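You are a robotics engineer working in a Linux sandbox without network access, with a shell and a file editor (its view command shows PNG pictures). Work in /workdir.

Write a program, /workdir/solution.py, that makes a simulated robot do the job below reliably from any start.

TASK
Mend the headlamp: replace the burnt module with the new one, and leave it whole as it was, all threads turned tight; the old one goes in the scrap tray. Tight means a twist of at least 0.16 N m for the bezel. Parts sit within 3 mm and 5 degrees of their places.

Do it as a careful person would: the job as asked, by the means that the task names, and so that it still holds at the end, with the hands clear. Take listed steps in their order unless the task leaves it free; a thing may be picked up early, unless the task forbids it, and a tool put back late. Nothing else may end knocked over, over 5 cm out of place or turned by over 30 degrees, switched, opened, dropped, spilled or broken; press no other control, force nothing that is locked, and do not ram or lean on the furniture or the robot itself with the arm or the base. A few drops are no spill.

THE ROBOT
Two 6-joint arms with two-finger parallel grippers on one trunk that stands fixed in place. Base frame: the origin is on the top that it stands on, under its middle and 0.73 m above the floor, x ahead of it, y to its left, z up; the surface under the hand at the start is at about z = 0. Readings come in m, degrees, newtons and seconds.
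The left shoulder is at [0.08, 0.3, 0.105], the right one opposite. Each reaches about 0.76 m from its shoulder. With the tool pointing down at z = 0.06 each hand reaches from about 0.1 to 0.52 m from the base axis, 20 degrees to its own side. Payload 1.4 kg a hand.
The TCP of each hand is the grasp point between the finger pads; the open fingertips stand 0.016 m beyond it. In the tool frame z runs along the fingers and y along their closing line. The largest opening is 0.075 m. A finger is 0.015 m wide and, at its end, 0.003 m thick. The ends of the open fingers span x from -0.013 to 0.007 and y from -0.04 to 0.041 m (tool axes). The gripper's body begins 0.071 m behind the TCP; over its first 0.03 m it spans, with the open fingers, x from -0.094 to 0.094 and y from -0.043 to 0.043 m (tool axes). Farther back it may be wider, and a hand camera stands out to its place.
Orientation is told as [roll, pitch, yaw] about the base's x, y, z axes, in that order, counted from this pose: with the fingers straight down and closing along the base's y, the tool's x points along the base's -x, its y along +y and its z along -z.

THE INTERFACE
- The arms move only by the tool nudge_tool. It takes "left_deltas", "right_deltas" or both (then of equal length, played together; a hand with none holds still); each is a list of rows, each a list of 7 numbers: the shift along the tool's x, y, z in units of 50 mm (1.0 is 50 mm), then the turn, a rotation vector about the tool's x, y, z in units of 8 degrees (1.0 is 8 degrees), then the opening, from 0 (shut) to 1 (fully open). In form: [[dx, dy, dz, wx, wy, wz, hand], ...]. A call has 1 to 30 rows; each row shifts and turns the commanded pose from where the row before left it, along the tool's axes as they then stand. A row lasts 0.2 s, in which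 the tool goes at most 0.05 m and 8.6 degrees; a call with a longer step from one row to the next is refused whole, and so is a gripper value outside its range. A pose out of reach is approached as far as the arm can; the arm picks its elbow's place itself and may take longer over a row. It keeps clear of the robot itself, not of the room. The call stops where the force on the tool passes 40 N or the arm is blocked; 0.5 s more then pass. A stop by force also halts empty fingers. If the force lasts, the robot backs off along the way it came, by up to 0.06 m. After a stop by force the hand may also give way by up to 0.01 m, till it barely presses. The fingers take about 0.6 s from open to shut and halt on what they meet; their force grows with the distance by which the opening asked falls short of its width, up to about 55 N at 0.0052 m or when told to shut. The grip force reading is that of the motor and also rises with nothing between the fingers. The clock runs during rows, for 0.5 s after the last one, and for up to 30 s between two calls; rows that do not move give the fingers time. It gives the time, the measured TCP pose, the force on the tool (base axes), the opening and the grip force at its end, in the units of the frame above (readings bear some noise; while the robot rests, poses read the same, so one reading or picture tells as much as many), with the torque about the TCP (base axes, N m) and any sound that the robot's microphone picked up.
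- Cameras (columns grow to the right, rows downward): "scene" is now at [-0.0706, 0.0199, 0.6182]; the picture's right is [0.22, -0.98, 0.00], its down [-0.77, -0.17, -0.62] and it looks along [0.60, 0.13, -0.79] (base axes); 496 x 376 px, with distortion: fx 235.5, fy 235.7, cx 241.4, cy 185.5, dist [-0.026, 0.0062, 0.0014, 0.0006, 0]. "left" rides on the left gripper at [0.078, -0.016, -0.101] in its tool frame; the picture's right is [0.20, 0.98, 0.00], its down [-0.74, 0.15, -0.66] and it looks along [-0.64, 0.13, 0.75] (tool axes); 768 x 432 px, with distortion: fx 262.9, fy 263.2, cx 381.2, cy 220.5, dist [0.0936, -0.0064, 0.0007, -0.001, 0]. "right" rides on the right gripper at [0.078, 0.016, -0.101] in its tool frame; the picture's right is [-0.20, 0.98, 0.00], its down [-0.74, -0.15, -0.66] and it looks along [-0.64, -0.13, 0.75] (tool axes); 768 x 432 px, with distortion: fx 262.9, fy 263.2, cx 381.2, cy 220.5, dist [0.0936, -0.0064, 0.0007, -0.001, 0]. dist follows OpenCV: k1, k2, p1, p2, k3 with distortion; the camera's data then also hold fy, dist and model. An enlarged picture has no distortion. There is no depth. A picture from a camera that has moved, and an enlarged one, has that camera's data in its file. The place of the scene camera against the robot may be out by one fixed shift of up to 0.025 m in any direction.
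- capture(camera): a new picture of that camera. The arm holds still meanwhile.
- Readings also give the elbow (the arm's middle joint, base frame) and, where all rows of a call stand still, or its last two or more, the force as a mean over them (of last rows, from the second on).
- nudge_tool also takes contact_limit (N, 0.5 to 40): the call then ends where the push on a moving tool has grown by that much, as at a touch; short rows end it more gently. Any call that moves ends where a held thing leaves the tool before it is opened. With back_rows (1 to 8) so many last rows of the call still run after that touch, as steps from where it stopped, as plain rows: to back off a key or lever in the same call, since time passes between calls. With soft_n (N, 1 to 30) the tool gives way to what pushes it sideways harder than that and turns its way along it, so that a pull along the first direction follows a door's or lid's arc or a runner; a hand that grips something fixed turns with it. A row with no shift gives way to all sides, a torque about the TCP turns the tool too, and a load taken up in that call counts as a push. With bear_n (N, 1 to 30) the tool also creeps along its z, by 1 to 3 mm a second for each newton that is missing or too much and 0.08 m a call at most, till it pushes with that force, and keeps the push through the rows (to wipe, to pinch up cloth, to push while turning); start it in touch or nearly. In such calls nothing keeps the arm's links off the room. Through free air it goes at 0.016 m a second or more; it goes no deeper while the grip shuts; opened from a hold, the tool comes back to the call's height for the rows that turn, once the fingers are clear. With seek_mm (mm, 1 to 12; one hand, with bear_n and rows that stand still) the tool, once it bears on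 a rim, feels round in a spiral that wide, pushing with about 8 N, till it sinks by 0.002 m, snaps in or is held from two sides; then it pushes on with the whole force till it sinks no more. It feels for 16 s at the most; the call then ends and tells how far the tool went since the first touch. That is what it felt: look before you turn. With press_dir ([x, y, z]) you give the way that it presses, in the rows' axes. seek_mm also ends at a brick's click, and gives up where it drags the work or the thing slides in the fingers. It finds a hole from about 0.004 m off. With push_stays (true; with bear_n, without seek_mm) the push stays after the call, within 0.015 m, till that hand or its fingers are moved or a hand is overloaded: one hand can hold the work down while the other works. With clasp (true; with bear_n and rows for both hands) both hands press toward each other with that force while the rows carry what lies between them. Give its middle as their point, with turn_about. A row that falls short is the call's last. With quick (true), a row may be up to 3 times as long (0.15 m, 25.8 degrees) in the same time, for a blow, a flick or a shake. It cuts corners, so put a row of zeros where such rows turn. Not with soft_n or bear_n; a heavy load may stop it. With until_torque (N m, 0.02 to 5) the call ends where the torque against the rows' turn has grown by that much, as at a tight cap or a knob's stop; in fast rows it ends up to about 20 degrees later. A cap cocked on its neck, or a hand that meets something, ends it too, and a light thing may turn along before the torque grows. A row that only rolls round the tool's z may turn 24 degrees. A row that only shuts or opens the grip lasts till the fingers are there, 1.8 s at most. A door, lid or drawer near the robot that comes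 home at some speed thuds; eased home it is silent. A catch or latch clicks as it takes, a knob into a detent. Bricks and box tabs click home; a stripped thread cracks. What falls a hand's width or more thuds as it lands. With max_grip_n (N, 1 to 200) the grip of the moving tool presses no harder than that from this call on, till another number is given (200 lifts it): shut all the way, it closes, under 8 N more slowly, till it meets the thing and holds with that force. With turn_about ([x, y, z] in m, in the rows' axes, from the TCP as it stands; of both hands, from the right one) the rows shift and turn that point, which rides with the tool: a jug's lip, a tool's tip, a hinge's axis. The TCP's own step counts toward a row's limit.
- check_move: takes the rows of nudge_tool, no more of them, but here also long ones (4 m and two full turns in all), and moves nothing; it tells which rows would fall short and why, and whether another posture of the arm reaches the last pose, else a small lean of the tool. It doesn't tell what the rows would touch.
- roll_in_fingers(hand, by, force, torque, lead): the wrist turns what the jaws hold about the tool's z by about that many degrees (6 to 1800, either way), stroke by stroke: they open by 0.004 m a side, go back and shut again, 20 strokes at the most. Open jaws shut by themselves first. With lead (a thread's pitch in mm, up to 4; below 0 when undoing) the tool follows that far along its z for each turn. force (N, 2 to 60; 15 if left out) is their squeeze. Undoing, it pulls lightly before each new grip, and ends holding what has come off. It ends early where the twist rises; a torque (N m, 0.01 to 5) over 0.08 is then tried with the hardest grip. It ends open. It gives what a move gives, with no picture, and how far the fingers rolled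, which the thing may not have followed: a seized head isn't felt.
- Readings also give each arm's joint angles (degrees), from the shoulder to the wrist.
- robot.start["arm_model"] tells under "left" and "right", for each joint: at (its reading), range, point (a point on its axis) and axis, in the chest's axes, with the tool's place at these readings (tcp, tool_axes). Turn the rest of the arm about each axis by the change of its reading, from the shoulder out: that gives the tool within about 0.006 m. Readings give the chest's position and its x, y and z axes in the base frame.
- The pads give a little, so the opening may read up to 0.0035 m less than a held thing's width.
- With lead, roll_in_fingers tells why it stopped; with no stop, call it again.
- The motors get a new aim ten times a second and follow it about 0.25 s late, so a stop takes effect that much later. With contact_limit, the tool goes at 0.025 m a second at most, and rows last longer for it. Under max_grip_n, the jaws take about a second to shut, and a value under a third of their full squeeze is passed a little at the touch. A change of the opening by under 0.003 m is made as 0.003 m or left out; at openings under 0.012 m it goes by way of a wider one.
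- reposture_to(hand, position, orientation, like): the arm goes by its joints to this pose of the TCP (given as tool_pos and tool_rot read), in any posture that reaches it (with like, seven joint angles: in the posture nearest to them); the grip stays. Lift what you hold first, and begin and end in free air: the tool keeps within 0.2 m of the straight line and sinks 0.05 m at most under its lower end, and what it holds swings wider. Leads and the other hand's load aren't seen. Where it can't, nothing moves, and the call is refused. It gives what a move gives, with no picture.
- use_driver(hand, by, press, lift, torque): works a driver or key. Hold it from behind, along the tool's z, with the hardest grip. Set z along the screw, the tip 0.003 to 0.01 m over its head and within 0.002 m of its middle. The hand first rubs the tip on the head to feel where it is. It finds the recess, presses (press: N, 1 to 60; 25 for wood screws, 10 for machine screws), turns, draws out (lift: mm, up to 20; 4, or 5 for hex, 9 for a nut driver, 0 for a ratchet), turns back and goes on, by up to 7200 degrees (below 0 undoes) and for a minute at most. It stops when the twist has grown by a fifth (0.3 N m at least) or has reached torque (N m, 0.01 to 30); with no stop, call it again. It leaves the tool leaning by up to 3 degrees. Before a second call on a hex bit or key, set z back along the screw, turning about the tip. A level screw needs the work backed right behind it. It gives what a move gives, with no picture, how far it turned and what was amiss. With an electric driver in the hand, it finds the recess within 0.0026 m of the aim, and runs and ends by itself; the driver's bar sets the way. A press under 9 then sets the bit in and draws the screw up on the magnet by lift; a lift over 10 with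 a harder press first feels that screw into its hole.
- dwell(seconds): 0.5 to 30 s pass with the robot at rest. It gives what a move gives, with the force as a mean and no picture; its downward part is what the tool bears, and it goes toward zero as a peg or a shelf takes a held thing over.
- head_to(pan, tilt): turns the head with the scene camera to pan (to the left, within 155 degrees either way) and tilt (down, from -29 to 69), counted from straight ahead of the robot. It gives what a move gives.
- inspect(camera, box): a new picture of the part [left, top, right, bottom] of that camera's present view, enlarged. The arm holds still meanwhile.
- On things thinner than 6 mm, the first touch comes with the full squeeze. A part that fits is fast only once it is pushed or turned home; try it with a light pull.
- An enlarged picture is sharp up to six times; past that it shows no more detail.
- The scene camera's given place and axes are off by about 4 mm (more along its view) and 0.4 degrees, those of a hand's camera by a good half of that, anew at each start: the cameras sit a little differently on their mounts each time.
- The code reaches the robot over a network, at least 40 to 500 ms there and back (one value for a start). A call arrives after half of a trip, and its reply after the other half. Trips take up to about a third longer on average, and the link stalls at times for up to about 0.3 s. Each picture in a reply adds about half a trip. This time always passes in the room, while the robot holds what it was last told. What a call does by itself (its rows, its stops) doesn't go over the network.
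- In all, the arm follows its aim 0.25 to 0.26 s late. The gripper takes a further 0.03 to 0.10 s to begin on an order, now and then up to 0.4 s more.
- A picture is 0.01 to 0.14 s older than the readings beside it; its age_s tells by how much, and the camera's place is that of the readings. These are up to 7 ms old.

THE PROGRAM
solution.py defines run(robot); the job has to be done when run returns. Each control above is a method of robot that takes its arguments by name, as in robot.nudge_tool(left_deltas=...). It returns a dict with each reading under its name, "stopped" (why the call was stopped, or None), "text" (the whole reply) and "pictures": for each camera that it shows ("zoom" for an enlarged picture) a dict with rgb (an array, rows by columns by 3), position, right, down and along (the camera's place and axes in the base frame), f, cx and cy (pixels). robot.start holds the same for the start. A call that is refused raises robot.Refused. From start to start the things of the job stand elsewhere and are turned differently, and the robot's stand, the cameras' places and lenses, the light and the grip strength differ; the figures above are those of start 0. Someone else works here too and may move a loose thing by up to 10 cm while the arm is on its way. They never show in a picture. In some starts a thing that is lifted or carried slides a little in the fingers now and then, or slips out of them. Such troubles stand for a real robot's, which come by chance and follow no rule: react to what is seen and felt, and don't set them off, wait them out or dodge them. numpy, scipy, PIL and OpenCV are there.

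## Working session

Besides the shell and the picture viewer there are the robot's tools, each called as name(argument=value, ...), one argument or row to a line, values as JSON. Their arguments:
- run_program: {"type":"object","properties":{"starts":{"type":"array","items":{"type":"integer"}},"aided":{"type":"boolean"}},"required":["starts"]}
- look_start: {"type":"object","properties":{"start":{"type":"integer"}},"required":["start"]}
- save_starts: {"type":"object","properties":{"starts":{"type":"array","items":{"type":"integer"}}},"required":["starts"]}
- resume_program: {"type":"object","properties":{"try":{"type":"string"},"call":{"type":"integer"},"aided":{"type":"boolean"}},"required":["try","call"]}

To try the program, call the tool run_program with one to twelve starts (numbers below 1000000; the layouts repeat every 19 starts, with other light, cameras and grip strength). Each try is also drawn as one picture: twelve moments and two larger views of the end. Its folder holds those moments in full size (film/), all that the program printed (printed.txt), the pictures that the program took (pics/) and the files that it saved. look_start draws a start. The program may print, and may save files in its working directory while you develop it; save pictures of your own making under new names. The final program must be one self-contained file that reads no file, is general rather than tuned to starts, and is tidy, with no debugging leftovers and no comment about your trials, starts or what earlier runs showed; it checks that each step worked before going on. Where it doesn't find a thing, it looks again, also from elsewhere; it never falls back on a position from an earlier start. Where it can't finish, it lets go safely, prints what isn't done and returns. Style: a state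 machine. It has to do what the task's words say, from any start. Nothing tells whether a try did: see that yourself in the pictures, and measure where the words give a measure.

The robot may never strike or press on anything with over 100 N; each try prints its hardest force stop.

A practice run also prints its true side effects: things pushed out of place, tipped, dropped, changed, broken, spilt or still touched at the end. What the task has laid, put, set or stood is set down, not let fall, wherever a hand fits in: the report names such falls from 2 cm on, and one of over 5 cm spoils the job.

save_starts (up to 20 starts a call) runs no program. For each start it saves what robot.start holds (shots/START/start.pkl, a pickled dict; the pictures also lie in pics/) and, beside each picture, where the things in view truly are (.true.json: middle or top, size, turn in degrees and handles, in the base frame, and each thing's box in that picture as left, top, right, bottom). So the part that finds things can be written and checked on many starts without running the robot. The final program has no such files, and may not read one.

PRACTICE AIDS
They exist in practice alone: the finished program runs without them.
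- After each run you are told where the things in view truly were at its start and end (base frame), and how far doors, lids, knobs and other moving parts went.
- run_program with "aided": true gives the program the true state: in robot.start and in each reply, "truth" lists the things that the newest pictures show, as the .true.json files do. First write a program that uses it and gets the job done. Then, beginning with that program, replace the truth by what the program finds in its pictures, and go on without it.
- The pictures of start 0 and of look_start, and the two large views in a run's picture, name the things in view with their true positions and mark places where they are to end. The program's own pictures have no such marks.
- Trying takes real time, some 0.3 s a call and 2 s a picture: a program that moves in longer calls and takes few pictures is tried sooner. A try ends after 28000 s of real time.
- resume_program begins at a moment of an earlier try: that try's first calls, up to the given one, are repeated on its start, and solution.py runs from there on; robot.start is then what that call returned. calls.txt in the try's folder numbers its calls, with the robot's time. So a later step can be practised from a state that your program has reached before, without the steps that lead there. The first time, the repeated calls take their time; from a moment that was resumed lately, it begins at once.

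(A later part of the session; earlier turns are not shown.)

```bash
cd /workdir && wc -l src/*.py && cat src/60_job.py
```

```text
   45 src/00_head.py
  117 src/10_geometry.py
  174 src/20_view.py
  110 src/30_calib.py
  255 src/40_parts.py
  202 src/50_arm.py
  789 src/60_job.py
 1692 total
# ---------------------------------------------------------------- the job

class Step(Enum):
    SURVEY = "find the things"
    RIGHT = "stand up what has toppled"
    UNSCREW = "unscrew the bezel"
    PARK_BEZEL = "take off the bezel"
    JOIN_OPTICS = "put the lens back on the reflector"
    PARK_OPTICS = "take off the reflector and lens"
    SCRAP_OLD = "put the burnt module in the scrap tray"
    FIT_NEW = "put in the new module"
    FIT_OPTICS = "put back the reflector and lens"
    FIT_BEZEL = "put back the bezel"
    TIGHTEN = "screw the bezel tight"
    WITHDRAW = "draw the hands clear"
    DONE = "finish"
    RECOVER = "free the hands"


# Points just off the gripper's underside and the sloping backs of its fingers, in tool axes.
HAND = np.vstack([grid((0.094, 0.0235), (0.075, 0.025), (0, 1)) - 0.066 * UP,
                  *(np.linspace([-0.015, 0.03 * y, 0.008], [-0.09, 0.06 * y, -0.062], 5) for y in (-1, 0, 1))])
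STROKE = 100
SPINS = (0, -30, 30, -60, 60, -90, 90, -STROKE, STROKE)
BACK_TURN = 30
THREAD = 1150
PITCH = 0.0015
BEZEL_HOME = 0.0433
LOOSE_GRIP = 5
TUMBLE = 33
BEYOND_REACH = -8
TRIES = 4
SETBACKS = 12


def tilt_of(pose):
    return float(np.degrees(np.arccos(np.clip(pose[2, 2], -1, 1))))


class Job:
    """The state machine, with all that is known of the things.

    feet tells where the lamp's neck is and where each part is that is not being carried, toppled which of
    them do not stand upright, tops which way their tops were last turned, vacated where a part was last
    lifted from, misled where a part was sought in vain, and wound by how many degrees the bezel may still be
    screwed on.
    """

    def __init__(self, robot):
        self.robot, self.arms = robot, []
        self.mishaps = (Trouble, robot.Refused, LookupError, ValueError, cv2.error)
        self.scene = self.first_overview = self.tray = self.vacated = None
        self.feet, self.toppled, self.tops, self.misled, self.wound = {}, set(), {}, [], THREAD
        self.step, self.done = Step.SURVEY, set()
        self.setbacks, self.tried = Counter(), Counter()

    # -- what is where

    @property
    def lamp(self):
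        return self.feet[NECK]

    def seat_of(self, part):
        return self.feet[part.base] + part.seat * UP

    def over_seat(self, part, point):
        return part.base in self.feet and distance(point, self.feet[part.base]) < 0.012

    def mounted(self, part):
        return part in self.feet and self.over_seat(part, self.feet[part])

    def in_tray(self, points):
        return distance(points, self.tray) < TRAY_SIDES.mean() / 2

    def ground(self, points):
        """The points moved down or up onto the board, the bench beside it or the tray's floor."""
        on_board = np.all(np.abs(points[..., :2]) < BOARD_HALF + 0.005, -1)
        heights = np.where(self.in_tray(points), TRAY_FLOOR, BOARD_TOP * on_board)
        return np.concatenate([points[..., :2], heights[..., None]], -1)

    def places(self, *taken):
        """Where a part may have come to rest between the robot and the leaflet, outside of the given circles."""
        places = self.ground(grid((BOARD_HALF[0] + 0.1, 0.002), (BOARD_HALF[1] + 0.1, 0.002), (0, 1)))
        body = [(point, 0.12) for arm in self.arms for point in (arm.shoulder, arm.trunk)]
        for middle, radius in [*taken, *body, *((place, 0.02) for place in self.misled)]:
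            places = places[distance(places, middle) > radius]
        return places[places[:, 0] < BOARD_HALF[0] + 0.02]

    def skyline(self):
        """Height at which things pass over all that stands on the board."""
        tops = [foot[2] + part.height for part, foot in self.feet.items()]
        return 0.008 + max(tops, default=BEZEL_HOME + BEZEL.height)

    def obstacles(self, part):
        """All things but the part as posts, each a top and a radius: other parts, the tray, the cradle, the strap."""
        posts = [(foot + other.height * UP, other.radius) for other, foot in self.feet.items() if other is not part]
        posts += [(at_height(self.tray, TRAY_RIM), 0.057), (self.lamp, 0.05)]
        return posts + [(at_height(self.lamp + [0, y, 0], STRAP_TOP), 0.02) for y in np.arange(-5, 6) * 0.03]

    # -- seeing

    def overview(self):
        """An enlarged view of the board from the scene camera."""
        box = self.scene.box_round(grid(*[(half + 0.05, 2 * half + 0.1) for half in BOARD_HALF], (0, 1)))
        view = View(self.robot.inspect(camera="scene", box=box)["pictures"]["zoom"])
        view.pose = self.scene.pose
        return view

    def views(self):
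        """Views of the board from above and then from nearby."""
        for arm in self.arms:
            self.rest(arm)
        yield self.overview()
        for arm in self.arms:
            for spin in (0, 60, -60):
                yield self.look_over_board(arm, spin)

    def all_but(self, part, view):
        """The view with all known things but the part marked as covered."""
        for other, foot in self.feet.items():
            if other is not part:
                view.hide(other.hull(frame(origin=foot)), 0.001)
        return view

    def find(self, view, part):
        """Notes where the part stands free, of like matches nearest to its last place; False if it is not seen."""
        places = self.places(*((foot, 0.04 if other is NECK else other.radius + part.radius / 2)
                               for other, foot in self.feet.items() if other is not part))
        matches = []
        for place in part.likely_feet(view, places):
            for pose, support in part.spot(view, frame(origin=place), 0.005, FLAT):
                foot = self.ground(pose[:3, 3])
                if support > 0.55 and part.unlikeness(view, foot[None]) < 0.6:
                    matches.append((support - 0.5 * distance(foot, self.feet.get(part, foot)), foot))
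        if matches:
            self.feet[part] = max(matches, key=lambda match: match[0])[1]
        return bool(matches)

    def find_toppled(self, part):
        """Takes the part to lie where something has turned up since the survey, rather near its last place."""
        view, places = self.all_but(part, next(self.views())), self.places()
        view.hide(BEZEL.hull(frame(origin=self.lamp)), 0.003)
        novelty = view.novelty(self.first_overview, places + part.radius * UP, part.radius)
        if part not in self.feet or novelty.max() < 0.1:
            raise Trouble(f"the {part.name} is nowhere to be seen")
        self.feet[part] = places[np.argmax(novelty - 0.5 * distance(places, self.feet[part]))]
        self.toppled.add(part)

    def see_on_seat(self, part):
        """Looks whether the part has fallen back onto its seat."""
        foot, seat = self.feet[part], self.seat_of(part)
        arm = self.use(self.nearer(seat))
        self.feet[part] = seat
        self.travel(arm, seat, 0, hold_for(part.pads, 0))
        seen = self.sight(arm, part, 0.008) is not None
        if not seen:
            self.feet[part] = foot
        return seen

    def feel_in_neck(self, part):
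        """Pinches over the neck from two sides, which sets straight a module stuck aslant; False if none is there."""
        seat = self.seat_of(part)
        arm = self.use(self.nearer(seat))
        for spin in (60, -30):
            self.travel(arm, seat, spin, hold_for(part.pads + 0.002, 0))
            arm.open()
            arm.move(seat, step=0.008)
            width = arm.shut(part.squeeze)
            arm.open()
            if width < part.radius:
                return False
        self.feet[part] = seat
        return True

    def search(self, arm, part):
        """Finds a part that is not where it was, first from where the hand is."""
        self.toppled.discard(part)
        if part is OPTICS:
            self.check_joined(arm)
        if self.find(arm.look(), part) or not part.sinks and self.see_on_seat(part):
            return
        if any(self.find(view, part) for view in self.views()):
            return
        if part.sinks and not self.mounted(OPTICS) and self.feel_in_neck(part):
            return
        self.find_toppled(part)
        raise Trouble(f"the {part.name} has toppled")

    def study(self, part):
        """Pose of a toppled part with z toward its top. From one side alone, its postures can look alike."""
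        foot, shape, views = self.feet[part], TOPPLED[part], []
        arm = self.use(self.nearer(foot))
        for spin in (-90, -30, 30, 90):
            self.travel(arm, foot + 0.075 * UP, spin, hold_for(part.radius, 0))
            views.append(self.all_but(part, arm.look()))
        pose, share = shape.locate(views, foot)
        if part is OPTICS and TOPPLED[REFLECTOR].locate(views, foot)[1] > max(0.5, share + 0.1):
            self.split(REFLECTOR, foot, self.lamp)
        if share < 0.5:
            self.misled.append(foot)
            self.search(arm, part)
            raise Trouble(f"the {part.name} does not lie where it seemed to")
        self.feet[part] = self.ground(pose[:3, 3])
        if tilt_of(pose) < 60:
            reverse = part in self.tops or not shape.heads_up(views, pose)
        else:
            reverse = pose[:3, 2] @ self.tops.get(part, shape.top_way(views, pose)) < 0
        return pose @ frame(FINGERS_DOWN) if reverse else pose

    def sight(self, arm, part, reach):
        """Foot of a part that stands near where it was last seen, or None. A bare neck shows where to look."""
        foot, mounted = self.feet[part], self.mounted(part)
        guesses = [(foot, reach, STANDING), (foot, reach, PERCHED)][:1 + mounted]
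        if mounted and part.base is NECK and part is not BEZEL:
            neck, = arm.measure(arm.look(), (NECK_SIDE, frame(origin=self.lamp), max(reach, 0.008), STANDING))
            if neck is not None:
                self.feet[NECK] = at_height(neck[:3, 3], BODY_TOP)
                guesses[0] = (self.seat_of(part), 0.002, STANDING)
        for guess, reach, play in guesses:
            pose, = arm.measure(arm.look(), (part, frame(origin=guess), reach, play))
            if pose is not None:
                self.feet[part] = pose[:3, 3] if mounted else at_height(pose[:3, 3], foot[2])
                return pose[:3, 3]
        return None

    def regard(self, arm, *more):
        """Notes how the part sits in the fingers, and measures more shapes in the same view."""
        pose, *poses = arm.measure(arm.look(), (arm.part, arm.held, 0.005, HELD), *more)
        if pose is None:
            raise Trouble(f"the {arm.part.name} has shifted in the fingers")
        arm.hold = np.linalg.inv(pose) @ arm.tool
        return poses

    def check_reflector(self, arm):
        """The fingers close on the reflector and the lens alike, so they cannot feel the reflector's loss."""
        if arm.part is OPTICS:
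            close = arm.close_up(arm.look(), OPTICS.hull(arm.held))
            if REFLECTOR_FOOT.fit([close], arm.held, arm.held, FLAT)[1] < 0.55:
                raise Trouble("the reflector is not seen under the lens")

    def split(self, half, foot, guess):
        """Notes that only one half of the optics is at the foot, and guesses where the other is."""
        del self.feet[OPTICS]
        self.toppled.discard(OPTICS)
        self.misled.clear()
        self.feet.update({LENS: guess, REFLECTOR: guess, half: foot})
        raise Trouble("the lens has come off the reflector")

    def check_joined(self, arm):
        """Looks whether the reflector or the lens stands alone where the two were thought to be."""
        foot = self.feet[OPTICS]
        for half, guess in ((REFLECTOR, self.ground(foot)), (LENS, self.vacated)):
            pose, = arm.measure(arm.look(), (half, frame(origin=foot), 0.018, STANDING))
            if pose is not None:
                self.split(half, at_height(pose[:3, 3], foot[2]), guess)

    def seek_tray(self, arm):
        """Looks for the tray from the hand, from the head and from farther back."""
        def views():
            yield arm.look()
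            yield self.overview()
            self.travel(arm, self.lamp + 0.1 * unit(at_height(arm.shoulder - self.lamp, 0)) + 0.08 * UP, 0)
            yield arm.look()
            yield self.overview()

        for tray in map(find_tray, views()):
            if tray is not None:
                return tray
        raise Trouble("the tray is not seen")

    # -- moving

    def nearer(self, point):
        return min(self.arms, key=lambda arm: distance(arm.shoulder, point))

    def clear_height(self, arm):
        """Height of the foot at which the fingertips, and a part between them, pass over everything."""
        lowest = min(0, arm.tips) if arm.part else arm.tips
        return self.skyline() + 0.005 - lowest

    def travel(self, arm, point, spin, hold=None):
        arm.rise(self.clear_height(arm))
        if hold is not None:
            arm.hold = hold
        arm.move(at_height(point, max(point[2], self.clear_height(arm))), spin)

    def rest(self, arm):
        point = at_height(arm.shoulder + 0.24 * arm.ahead + 0.09 * arm.outward, 0.15)
        if distance(arm.tool[:3, 3], point) > 0.03:
            self.travel(arm, point, 0, frame(FINGERS_DOWN))

    def use(self, arm):
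        for other in self.arms:
            if other is not arm:
                self.rest(other)
        return arm

    def look_over_board(self, arm, spin):
        way = unit(at_height(-arm.shoulder, 0))
        self.travel(self.use(arm), at_height(arm.shoulder + 0.26 * way, 0.17), spin, frame(FINGERS_DOWN))
        return arm.look()

    # -- planning

    def crowding(self, part, pose, hold):
        """How far the open fingers and the back of the hand would stand into other things."""
        fingers = apply(pose, [[0, y * (part.radius + 0.022), 0] for y in (-1, 1)])
        points = np.vstack([fingers, apply(pose @ hold, HAND)])
        depths = [np.minimum(radius - distance(points, top), top[2] - points[:, 2])
                  for top, radius in self.obstacles(part) if distance(top, pose[:3, 3]) > 0.7 * radius]
        return sum(depth.max(initial=0) for depth in depths)

    def best_spin(self, arm, part, foot, hold, spins=SPINS):
        """Merit and spin for handling the part at that place; a spin that has failed counts less."""
        on_lamp = distance(foot, self.lamp) < 0.012
        high = at_height(foot, max(self.skyline(), foot[2] + part.height + 0.008))
        back = BACK_TURN if on_lamp and part is BEZEL else 0

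        def merit(spin):
            reach = min(6, arm.margin(foot, spin, hold), arm.margin(high, spin - back, hold))
            crowding = 0 if on_lamp else self.crowding(part, arm.stand(foot, spin), hold)
            return reach - abs(spin) / 100 - 200 * crowding - self.tried[arm, spin]

        return max((merit(spin), spin) for spin in spins)
< truncated lines 333-438 >
...m.held[:3, 3]
        if arm.part is BEZEL and self.over_seat(BEZEL, foot) and foot[2] < NECK_TOP + 0.003:
            self.twist_off(arm)
        arm.rise(self.clear_height(arm), step=0.008)

    def pick_up(self, arm, part):
        """Lifts the part clear, from under the open fingers."""
        self.reach_round(arm, part)
        self.close_on(arm, part)
        self.vacated = self.feet.pop(part)
        self.tops.pop(part, None)
        for _ in range(TRIES):
            self.lift(arm)
            self.regard(arm)
            self.check_reflector(arm)
            if arm.held[2, 3] > self.skyline():
                return
        raise Trouble(f"the {part.name} does not come up")

    def pick_up_toppled(self, arm, part, spin, hold):
        """Lifts the part clear; returns the tool's axes as it took hold."""
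        self.tried[arm, spin] += 1
        self.travel(self.use(arm), self.feet[part], spin, hold)
        arm.open(2 * part.radius + 0.028)
        self.reach_round(arm, part)
        arm.look()
        arm.settle(self.feet[part])
        arm.close(part)
        axes, self.vacated = arm.tool[:3, :3], self.feet.pop(part)
        self.toppled.remove(part)
        self.lift(arm)
        return axes

    # -- putting

    def carry(self, arm, foot):
        self.travel(arm, foot, self.best_spin(arm, arm.part, foot, arm.hold)[1])

    def carry_to_tray(self, arm):
        for _ in range(TRIES):
            self.carry(arm, self.tray)
            self.tray = self.seek_tray(arm)
            if distance(arm.held[:3, 3], self.tray) < 0.008:
                return
        raise Trouble("the hand does not get over the tray")

    def let_go(self, arm, foot):
        """Opens the fingers and draws back; returns where the part is then seen to stand, or None."""
        part = arm.part
        self.feet[part] = foot
        arm.open(2 * part.radius + 0.016)
        arm.rise(self.clear_height(arm))
        return self.sight(arm, part, 0.008)

    def set_down(self, arm, foot):
        part = arm.part
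        arm.move(foot + 0.014 * UP, step=0.012)
        self.regard(arm)
        self.check_reflector(arm)
        arm.move(foot + 0.006 * UP)
        arm.move(foot - 0.0015 * UP, step=0.002)
        if self.let_go(arm, foot) is None:
            self.search(arm, part)

    def lay_down(self, arm, spot, rise):
        """Lets go of a toppled part on the spot, with the hand higher by rise than where it took hold."""
        part = arm.part
        arm.move(spot + (rise + 0.01) * UP, step=0.012)
        arm.move(spot + (rise - 0.001) * UP, step=0.002)
        self.feet[part] = spot
        arm.open(2 * part.radius + 0.016)

    def stand_aside(self, arm):
        """Stands the part on the board however low it hangs: on landing it slides up in a loosened grip."""
        part, hold = arm.part, arm.hold
        foot = self.free_spots(part, arm, self.vacated)[0]
        self.lift(arm)
        arm.hold = frame(origin=(part.height - arm.tips) * UP) @ hold
        self.carry(arm, foot)
        arm.move(foot + 0.005 * UP, step=0.012)
        arm.hold = hold
        arm.close(part, LOOSE_GRIP)
        arm.move(foot + (0.003 - arm.tips) * UP, step=0.003)
        if self.let_go(arm, foot) is None:
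            self.search(arm, part)

    def park(self, part):
        arm = self.approach(part, self.free_spots(part, self.nearer(self.lamp))[0])
        self.pick_up(arm, part)
        foot = self.free_spots(part, arm)[0]
        self.carry(arm, foot)
        self.set_down(arm, foot)

    def tumble(self, part, pose):
        """Turns a toppled part on by up to a quarter and sets it down where there is room for the next."""
        pads, tilt = pose[2, 3] - self.feet[part][2], tilt_of(pose)
        arm, spin, before, after = self.plan_tumble(part, pose, tilt)
        top = pose[:3, 2] @ self.pick_up_toppled(arm, part, spin, hold_for(pads, before))
        spot, spin = self.tumbling_place(arm, pads)
        self.travel(arm, spot, spin)
        self.travel(arm, spot, spin, hold_for(pads, after))
        self.lay_down(arm, spot, TOPPLED[part].middle(tilt - abs(after - before)) - pads)
        self.tops[part] = arm.tool[:3, :3] @ top
        self.travel(arm, spot, spin, hold_for(pads, 0))
        if self.sight(arm, part, 0.018) is None:
            self.search(arm, part)

    def line_up(self, arm, hover, slack):
        """Holds the part so high right over its seat."""
        part = arm.part
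        for _ in range(5):
            arm.settle(self.seat_of(part) + hover * UP)
            foot = self.feet[part.base]
            pose, = self.regard(arm, (NECK_SIDE if part is BEZEL else part.base, frame(origin=foot), 0.005, STANDING))
            if pose is not None:
                self.feet[part.base] = at_height(pose[:3, 3], foot[2])
            if distance(arm.held[:3, 3], self.seat_of(part)) < slack and tilt_of(arm.held) < 1.2:
                return

    def seated(self, arm, proud):
        self.regard(arm)
        return arm.held[2, 3] < self.seat_of(arm.part)[2] + proud

    def check_beneath(self, part, beneath, step):
        """After a mishap with the part, the step that put another beneath it may have to be done again."""
        if self.setbacks[self.step]:
            self.approach(part, self.seat_of(part))
            if self.mounted(part):
                return
            if not self.see_on_seat(beneath) or self.feet[beneath][2] > self.seat_of(beneath)[2] + 0.003:
                self.done.discard(step)
                raise Trouble(f"the {part.name} has knocked the {beneath.name} out of place")

    def fit(self, part, hover, slack, proud):
        """Brings the part over its seat and lowers it from the hover height.

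        It may be off the middle by slack beforehand, and over its seat by proud afterwards.
        """
        arm = self.approach(part, self.seat_of(part))
        self.pick_up(arm, part)
        for _ in range(TRIES):
            self.carry(arm, self.seat_of(part))
            arm.move(self.seat_of(part) + hover * UP, step=0.005)
            self.line_up(arm, hover, slack)
            self.check_reflector(arm)
            pressed = self.seat_of(part) - 0.002 * UP
            arm.move(pressed, step=0.003)
            if self.seated(arm, proud):
                break
            arm.shake(pressed)
            if self.seated(arm, proud):
                break
            self.tried[arm, arm.spin] += 1
            self.lift(arm)
        else:
            raise Trouble(f"the {part.name} does not go onto its seat")
        foot = self.let_go(arm, self.seat_of(part))
        if foot is None or foot[2] > self.seat_of(part)[2] + proud + 0.0003:
            raise Trouble(f"the {part.name} does not sit right")

    # -- screwing

    def begin_strokes(self, spin):
        """Puts the open fingers of the better placed arm round the bezel on the lamp."""
        arm = min(self.arms, key=lambda arm: distance(arm.shoulder, self.lamp)
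                  + 0.02 * distance(arm.tool[:3, 3], self.lamp))
        if not self.hover(arm, BEZEL, hold_for(BEZEL.pads, 0), spin):
            self.done.discard(Step.FIT_BEZEL)
            raise Trouble("the bezel is not on the lamp")
        self.reach_round(arm, BEZEL)
        return arm

    def wind_on(self, arm, twists):
        """One stroke of screwing, in ever finer steps as the twist grows; True if it ends on the bezel's stop."""
        foot, load, loaded = self.feet[BEZEL], 0, 0
        while arm.spin < STROKE:
            angle = 2 if load > 0.15 else 6 if load > 0.07 else 20
            arm.move(foot - PITCH * (arm.spin + angle + STROKE) / 360 * UP, min(STROKE, arm.spin + angle))
            twists.append(arm.twist)
            load = arm.twist - np.median(twists[:20])
            loaded += angle * (load > 0.15)
            if load > 0.28 or loaded > 36:
                return True
        return False

    # -- the steps

    def survey(self):
        if not self.arms:
            self.scene = View(self.robot.start["pictures"]["scene"])
            base = find_board(self.scene)
            for pan in (0, 20, -20):
                if base is None:
                    self.robot.head_to(pan=pan, tilt=50)
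                    self.scene = View(self.robot.capture(camera="scene")["pictures"]["scene"])
                    base = find_board(self.scene)
            if base is None:
                raise Trouble("the board is not seen")
            self.arms = [Arm(self.robot, side, base) for side in ("left", "right")]
        self.first_overview = next(self.views())
        for view in itertools.chain([self.scene], self.views()):
            lamp, self.tray = find_lamp(view), find_tray(view)
            if lamp is not None and self.tray is not None:
                break
        else:
            raise Trouble("the lamp or the tray is not seen")
        self.feet = {NECK: lamp, BEZEL: at_height(lamp, BEZEL_HOME)}
        for arm in sorted(self.arms, key=lambda arm: -distance(arm.shoulder, lamp)):
            for spin in (-50, 50, 0):
                self.look_over_board(arm, spin)
            if not arm.sure:
                raise Trouble(f"the {arm.side} hand does not see the board")
            if self.sight(arm, BEZEL, 0.02) is None:
                raise Trouble("the bezel is not seen")
        self.feet[NECK] = at_height(self.feet[BEZEL], BODY_TOP)
        self.feet.update({part: self.seat_of(part) for part in (OLD_MODULE, OPTICS)})
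        self.search(arm, NEW_MODULE)

    def right(self):
        part = next(iter(self.toppled - {OLD_MODULE}))
        self.tumble(part, self.study(part))

    def unscrew(self):
        arm = self.begin_strokes(STROKE)
        while self.wound > 0:
            arm.move(self.feet[BEZEL], STROKE)
            self.close_on(arm, BEZEL, 30)
            arm.move(self.feet[BEZEL], -STROKE)
            self.wound -= 2 * STROKE
            arm.open()

    def park_bezel(self):
        self.park(BEZEL)

    def join_optics(self):
        self.approach(REFLECTOR, self.feet[REFLECTOR])
        self.fit(LENS, hover=0.014, slack=0.0012, proud=0.002)
        del self.feet[LENS]
        self.feet[OPTICS] = self.feet.pop(REFLECTOR)

    def park_optics(self):
        self.park(OPTICS)

    def scrap_upright(self):
        arm = self.approach(OLD_MODULE, self.tray)
        if not self.in_tray(self.feet[OLD_MODULE]):
            self.pick_up(arm, OLD_MODULE)
            self.carry_to_tray(arm)
            self.set_down(arm, self.tray)

    def scrap_toppled(self):
        """The burnt module goes in the tray as it lies, if the hand that can take it also gets there."""
        pose = self.study(OLD_MODULE)
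        if self.in_tray(self.feet[OLD_MODULE]):
            return
        arm, spin, lean, _ = self.plan_tumble(OLD_MODULE, pose, 0)
        hold = hold_for(pose[2, 3] - self.feet[OLD_MODULE][2], lean)
        if self.best_spin(arm, OLD_MODULE, self.tray, hold)[0] < 2 * BEYOND_REACH:
            return self.tumble(OLD_MODULE, pose)
        self.pick_up_toppled(arm, OLD_MODULE, spin, hold)
        self.carry_to_tray(arm)
        self.lay_down(arm, self.tray, 0)
        self.toppled.add(OLD_MODULE)
        self.study(OLD_MODULE)

    def scrap_old(self):
        if OLD_MODULE in self.toppled:
            self.scrap_toppled()
        else:
            self.scrap_upright()
        if not self.in_tray(self.feet[OLD_MODULE]):
            raise Trouble("the burnt module is not in the tray")

    def fit_new(self):
        self.fit(NEW_MODULE, hover=0.015, slack=0.0015, proud=0.0025)

    def fit_optics(self):
        self.check_beneath(OPTICS, NEW_MODULE, Step.FIT_NEW)
        self.fit(OPTICS, hover=0.015, slack=0.0012, proud=0.0025)

    def fit_bezel(self):
        self.check_beneath(BEZEL, OPTICS, Step.FIT_OPTICS)
        self.fit(BEZEL, hover=0.045, slack=0.001, proud=0.0012)

    def tighten(self):
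        arm, twists = self.begin_strokes(-STROKE), []
        self.wound = THREAD
        for _ in range(9):
            arm.move(self.feet[BEZEL], -STROKE)
            self.close_on(arm, BEZEL)
            stiff = self.wind_on(arm, twists)
            arm.open()
            if stiff:
                foot = self.sight(arm, BEZEL, 0.004)
                if foot is not None and foot[2] < BEZEL_HOME + 0.0015:
                    return
                break
        self.done.discard(Step.FIT_BEZEL)
        raise Trouble("the bezel does not screw home")

    def withdraw(self):
        for arm in self.arms:
            self.rest(arm)

    def recover(self):
        """Stands aside what a hand still carries; what has slipped out is first sought under the hand."""
        for arm in self.arms:
            part, below = arm.part, arm.held[:3, 3]
            if part and part not in self.feet and arm.holds(part):
                self.stand_aside(arm)
                continue
            if part and part not in self.feet:
                self.feet[part] = self.seat_of(part) if self.over_seat(part, below) else self.ground(below)
            if part:
                arm.open(2 * part.radius + 0.016)
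            arm.rise(self.clear_height(arm))

    # -- the order of the steps

    def steps_left(self):
        """Taking apart is due while the parts are in the way; the other steps until they are done."""
        due = {Step.RIGHT: bool(self.toppled - {OLD_MODULE}),
               Step.UNSCREW: self.mounted(BEZEL) and self.wound > 0 and Step.FIT_BEZEL not in self.done,
               Step.PARK_BEZEL: self.mounted(BEZEL) and self.mounted(OLD_MODULE),
               Step.JOIN_OPTICS: REFLECTOR in self.feet,
               Step.PARK_OPTICS: self.mounted(OPTICS) and self.mounted(OLD_MODULE),
               Step.RECOVER: False}
        return [step for step in Step if due.get(step, step not in self.done)]

    def run(self):
        while self.step is not Step.DONE:
            try:
                getattr(self, self.step.name.lower())()
                self.done.add(self.step)
                if self.step is not Step.RECOVER:
                    self.tried.clear()
                    self.misled.clear()
                if self.step is self.steps_left()[0]:
                    raise Trouble("it has not come about")
                self.step = self.steps_left()[0]
            except self.mishaps as trouble:
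                print(f"Trying to {self.step.value}: {trouble}.")
                self.setbacks[self.step] += 1
                if self.setbacks[self.step] > SETBACKS:
                    return self.give_up()
                self.step = Step.RECOVER
        print("The headlamp is mended and the burnt module is in the scrap tray.")

    def give_up(self):
        with suppress(*self.mishaps):
            self.recover()
        for arm in self.arms:
            with suppress(*self.mishaps):
                arm.open()
                self.rest(arm)
        print("Not done: " + "; ".join(step.value for step in self.steps_left()[:-1]) + ".")


def run(robot):
    Job(robot).run()
```

```bash
cd /workdir && sed -n 330,440p src/60_job.py; P=runs/062_start515/pics; python3 mont.py 3 0.6 $P/237_left.png $P/238_left.png $P/242_left.png $P/307_left.png $P/319_left.png $P/325_left.png $P/337_left.png $P/344_left.png $P/356_left.png $P/363_left.png $P/375_left.png $P/383_left.png $P/394_left.png $P/403_left.png $P/415_left.png $P/422_left.png $P/434_left.png $P/446_left.png
```

```text
            for lean in (0, 10, 18, 25):
                hold = hold_for(part.pads, lean)
                (here, spin), (there, _) = (self.best_spin(arm, part, foot, hold) for foot in (self.feet[part], goal))
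                way = 3 * distance(arm.shoulder, goal) + distance(arm.tool[:3, 3], self.lamp)
                options.append((min(here, there) + 0.2 * max(here, there) - lean / 15 - way, arm, hold, spin))
        return max(options, key=lambda option: option[0])

    def ease(self, arm, part, foot, spin, hold):
        """How freely the hand stands at a toppled part; a spin that has been tried counts less."""
        crowding = self.crowding(part, arm.stand(foot, spin), hold)
        return min(3, arm.margin(foot, spin, hold)) - 500 * crowding - self.tried[arm, spin]

    def plan_tumble(self, part, pose, wanted):
        """The arm, its spin, and its leans before and after, that best raise a toppled part's top by wanted degrees."""
        foot, options = self.feet[part], []
        for arm, way, lean in itertools.product(self.arms, (1, -1), (TUMBLE, TUMBLE / 2, 0)):
            across = (np.degrees(arm.bearing(foot) - np.arctan2(way * pose[1, 2], way * pose[0, 2]))) % 360 - 180
            hold, swing = hold_for(pose[2, 3] - foot[2], way * lean), min(wanted, lean + TUMBLE)
            merit = swing / 6 - lean / 30 - 3 * distance(arm.shoulder, foot)
            options += [(merit + self.ease(arm, part, foot, spin, hold), arm, spin, way * lean, way * (lean - swing))
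                        for spin in ([across] if 10 < tilt_of(pose) < 170 else SPINS)]
        return max(options, key=lambda option: option[0])[1:]

    def tumbling_place(self, arm, pads):
        """A free spot and a spin at which the hand can lean both ways."""
        def merit(option):
            return min(self.ease(arm, arm.part, *option, hold_for(pads, lean)) for lean in (TUMBLE, -TUMBLE))

        return max(itertools.product(self.free_spots(arm.part, arm)[:60], (75, -75)), key=merit)

    def free_spots(self, part, arm, *shunned):
        """Places on the board clear of the robot's body, first the roomy ones between the lamp and the shoulder."""
        spots = self.ground(grid((BOARD_HALF[0] - 0.0365, 0.0155), (BOARD_HALF[1] - 0.0405, 0.02), (0, 1)))
        spots = spots[(distance(spots, arm.shoulder) > 0.21) & (distance(spots, arm.trunk) > 0.16)]
        circles = self.obstacles(part) + [(place, 0.025) for place in shunned]
        room = np.min([distance(spots, place) - radius for place, radius in circles], 0) - part.radius
        merit = 10 * np.minimum(room, 0.035) - abs(distance(spots, arm.shoulder) - 0.27) - distance(spots, self.lamp)
        return spots[np.argsort(-merit)]

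    # -- taking

    def hover(self, arm, part, hold, spin):
        """Brings the open fingers over the part; False if it has turned up elsewhere."""
        self.travel(self.use(arm), self.feet[part], spin, hold)
        arm.open(2 * part.radius + 0.028)
        if self.sight(arm, part, 0.018) is not None:
            return True
        self.tried[arm, spin] += 1
        self.search(arm, part)
        return False

    def approach(self, part, goal):
        """Returns the arm that can bring the part to the goal, with its open fingers over the part.

        A part that cannot be taken so is treated as toppled: it is studied closely and moved to a better place.
        """
        for _ in range(TRIES):
            merit, arm, hold, spin = self.plan(part, goal)
            if merit < BEYOND_REACH:
                break
            if self.hover(arm, part, hold, spin):
                return arm
        if not self.mounted(part):
            self.toppled.add(part)
        raise Trouble(f"the {part.name} cannot be taken where it seemed to stand")

    def reach_round(self, arm, part):
        arm.move(at_height(self.feet[part], arm.held[2, 3]))
        arm.move(self.feet[part], step=0.008)

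    def close_on(self, arm, part, squeeze=None):
        """Centres the open fingers on the part, which is nearly between them, and shuts them."""
        for _ in range(3):
            arm.settle(self.feet[part])
            foot = self.sight(arm, part, 0.004)
            if foot is None:
                self.tried[arm, arm.spin] += 1
                if self.tried.total() > 2 and not self.mounted(part):
                    self.toppled.add(part)
                raise Trouble(f"the {part.name} is not between the fingers")
            if np.linalg.norm(arm.held[:3, 3] - foot) < 0.0018:
                break
        arm.close(part, squeeze)

    def twist_off(self, arm):
        """Draws the bezel off the neck with a short turn back, and sees that the lamp stays behind.

        It looks at each stage, since a bezel that slides in the fingers drops back into the thread.
        """
        foot, spin, views = arm.held[:3, 3], arm.spin - BACK_TURN, []
        for rise in (0.004, 0.012, 0.018, 0.024, 0.031):
            arm.move(foot + rise * UP, spin, step=0.002, swing=4)
            views.append(arm.look())
            views[-1].hide(BEZEL.hull(arm.held), 0.002)
            if rise_of_lamp(self.lamp, views[0], views[-1]) > 0.0045 + rise / 10:
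                arm.move(foot, step=0.002)
                self.feet[BEZEL], self.wound = foot, 4 * STROKE
                raise Trouble("the lamp comes up with the bezel")

    def lift(self, arm):
        foot = arm.held[:3, 3]
        if arm.part is BEZEL and self.over_seat(BEZEL, foot) and foot[2] < NECK_TOP + 0.003:
            self.twist_off(arm)
        arm.rise(self.clear_height(arm), step=0.008)

    def pick_up(self, arm, part):
        """Lifts the part clear, from under the open fingers."""
        self.reach_round(arm, part)
        self.close_on(arm, part)
        self.vacated = self.feet.pop(part)
        self.tops.pop(part, None)
```

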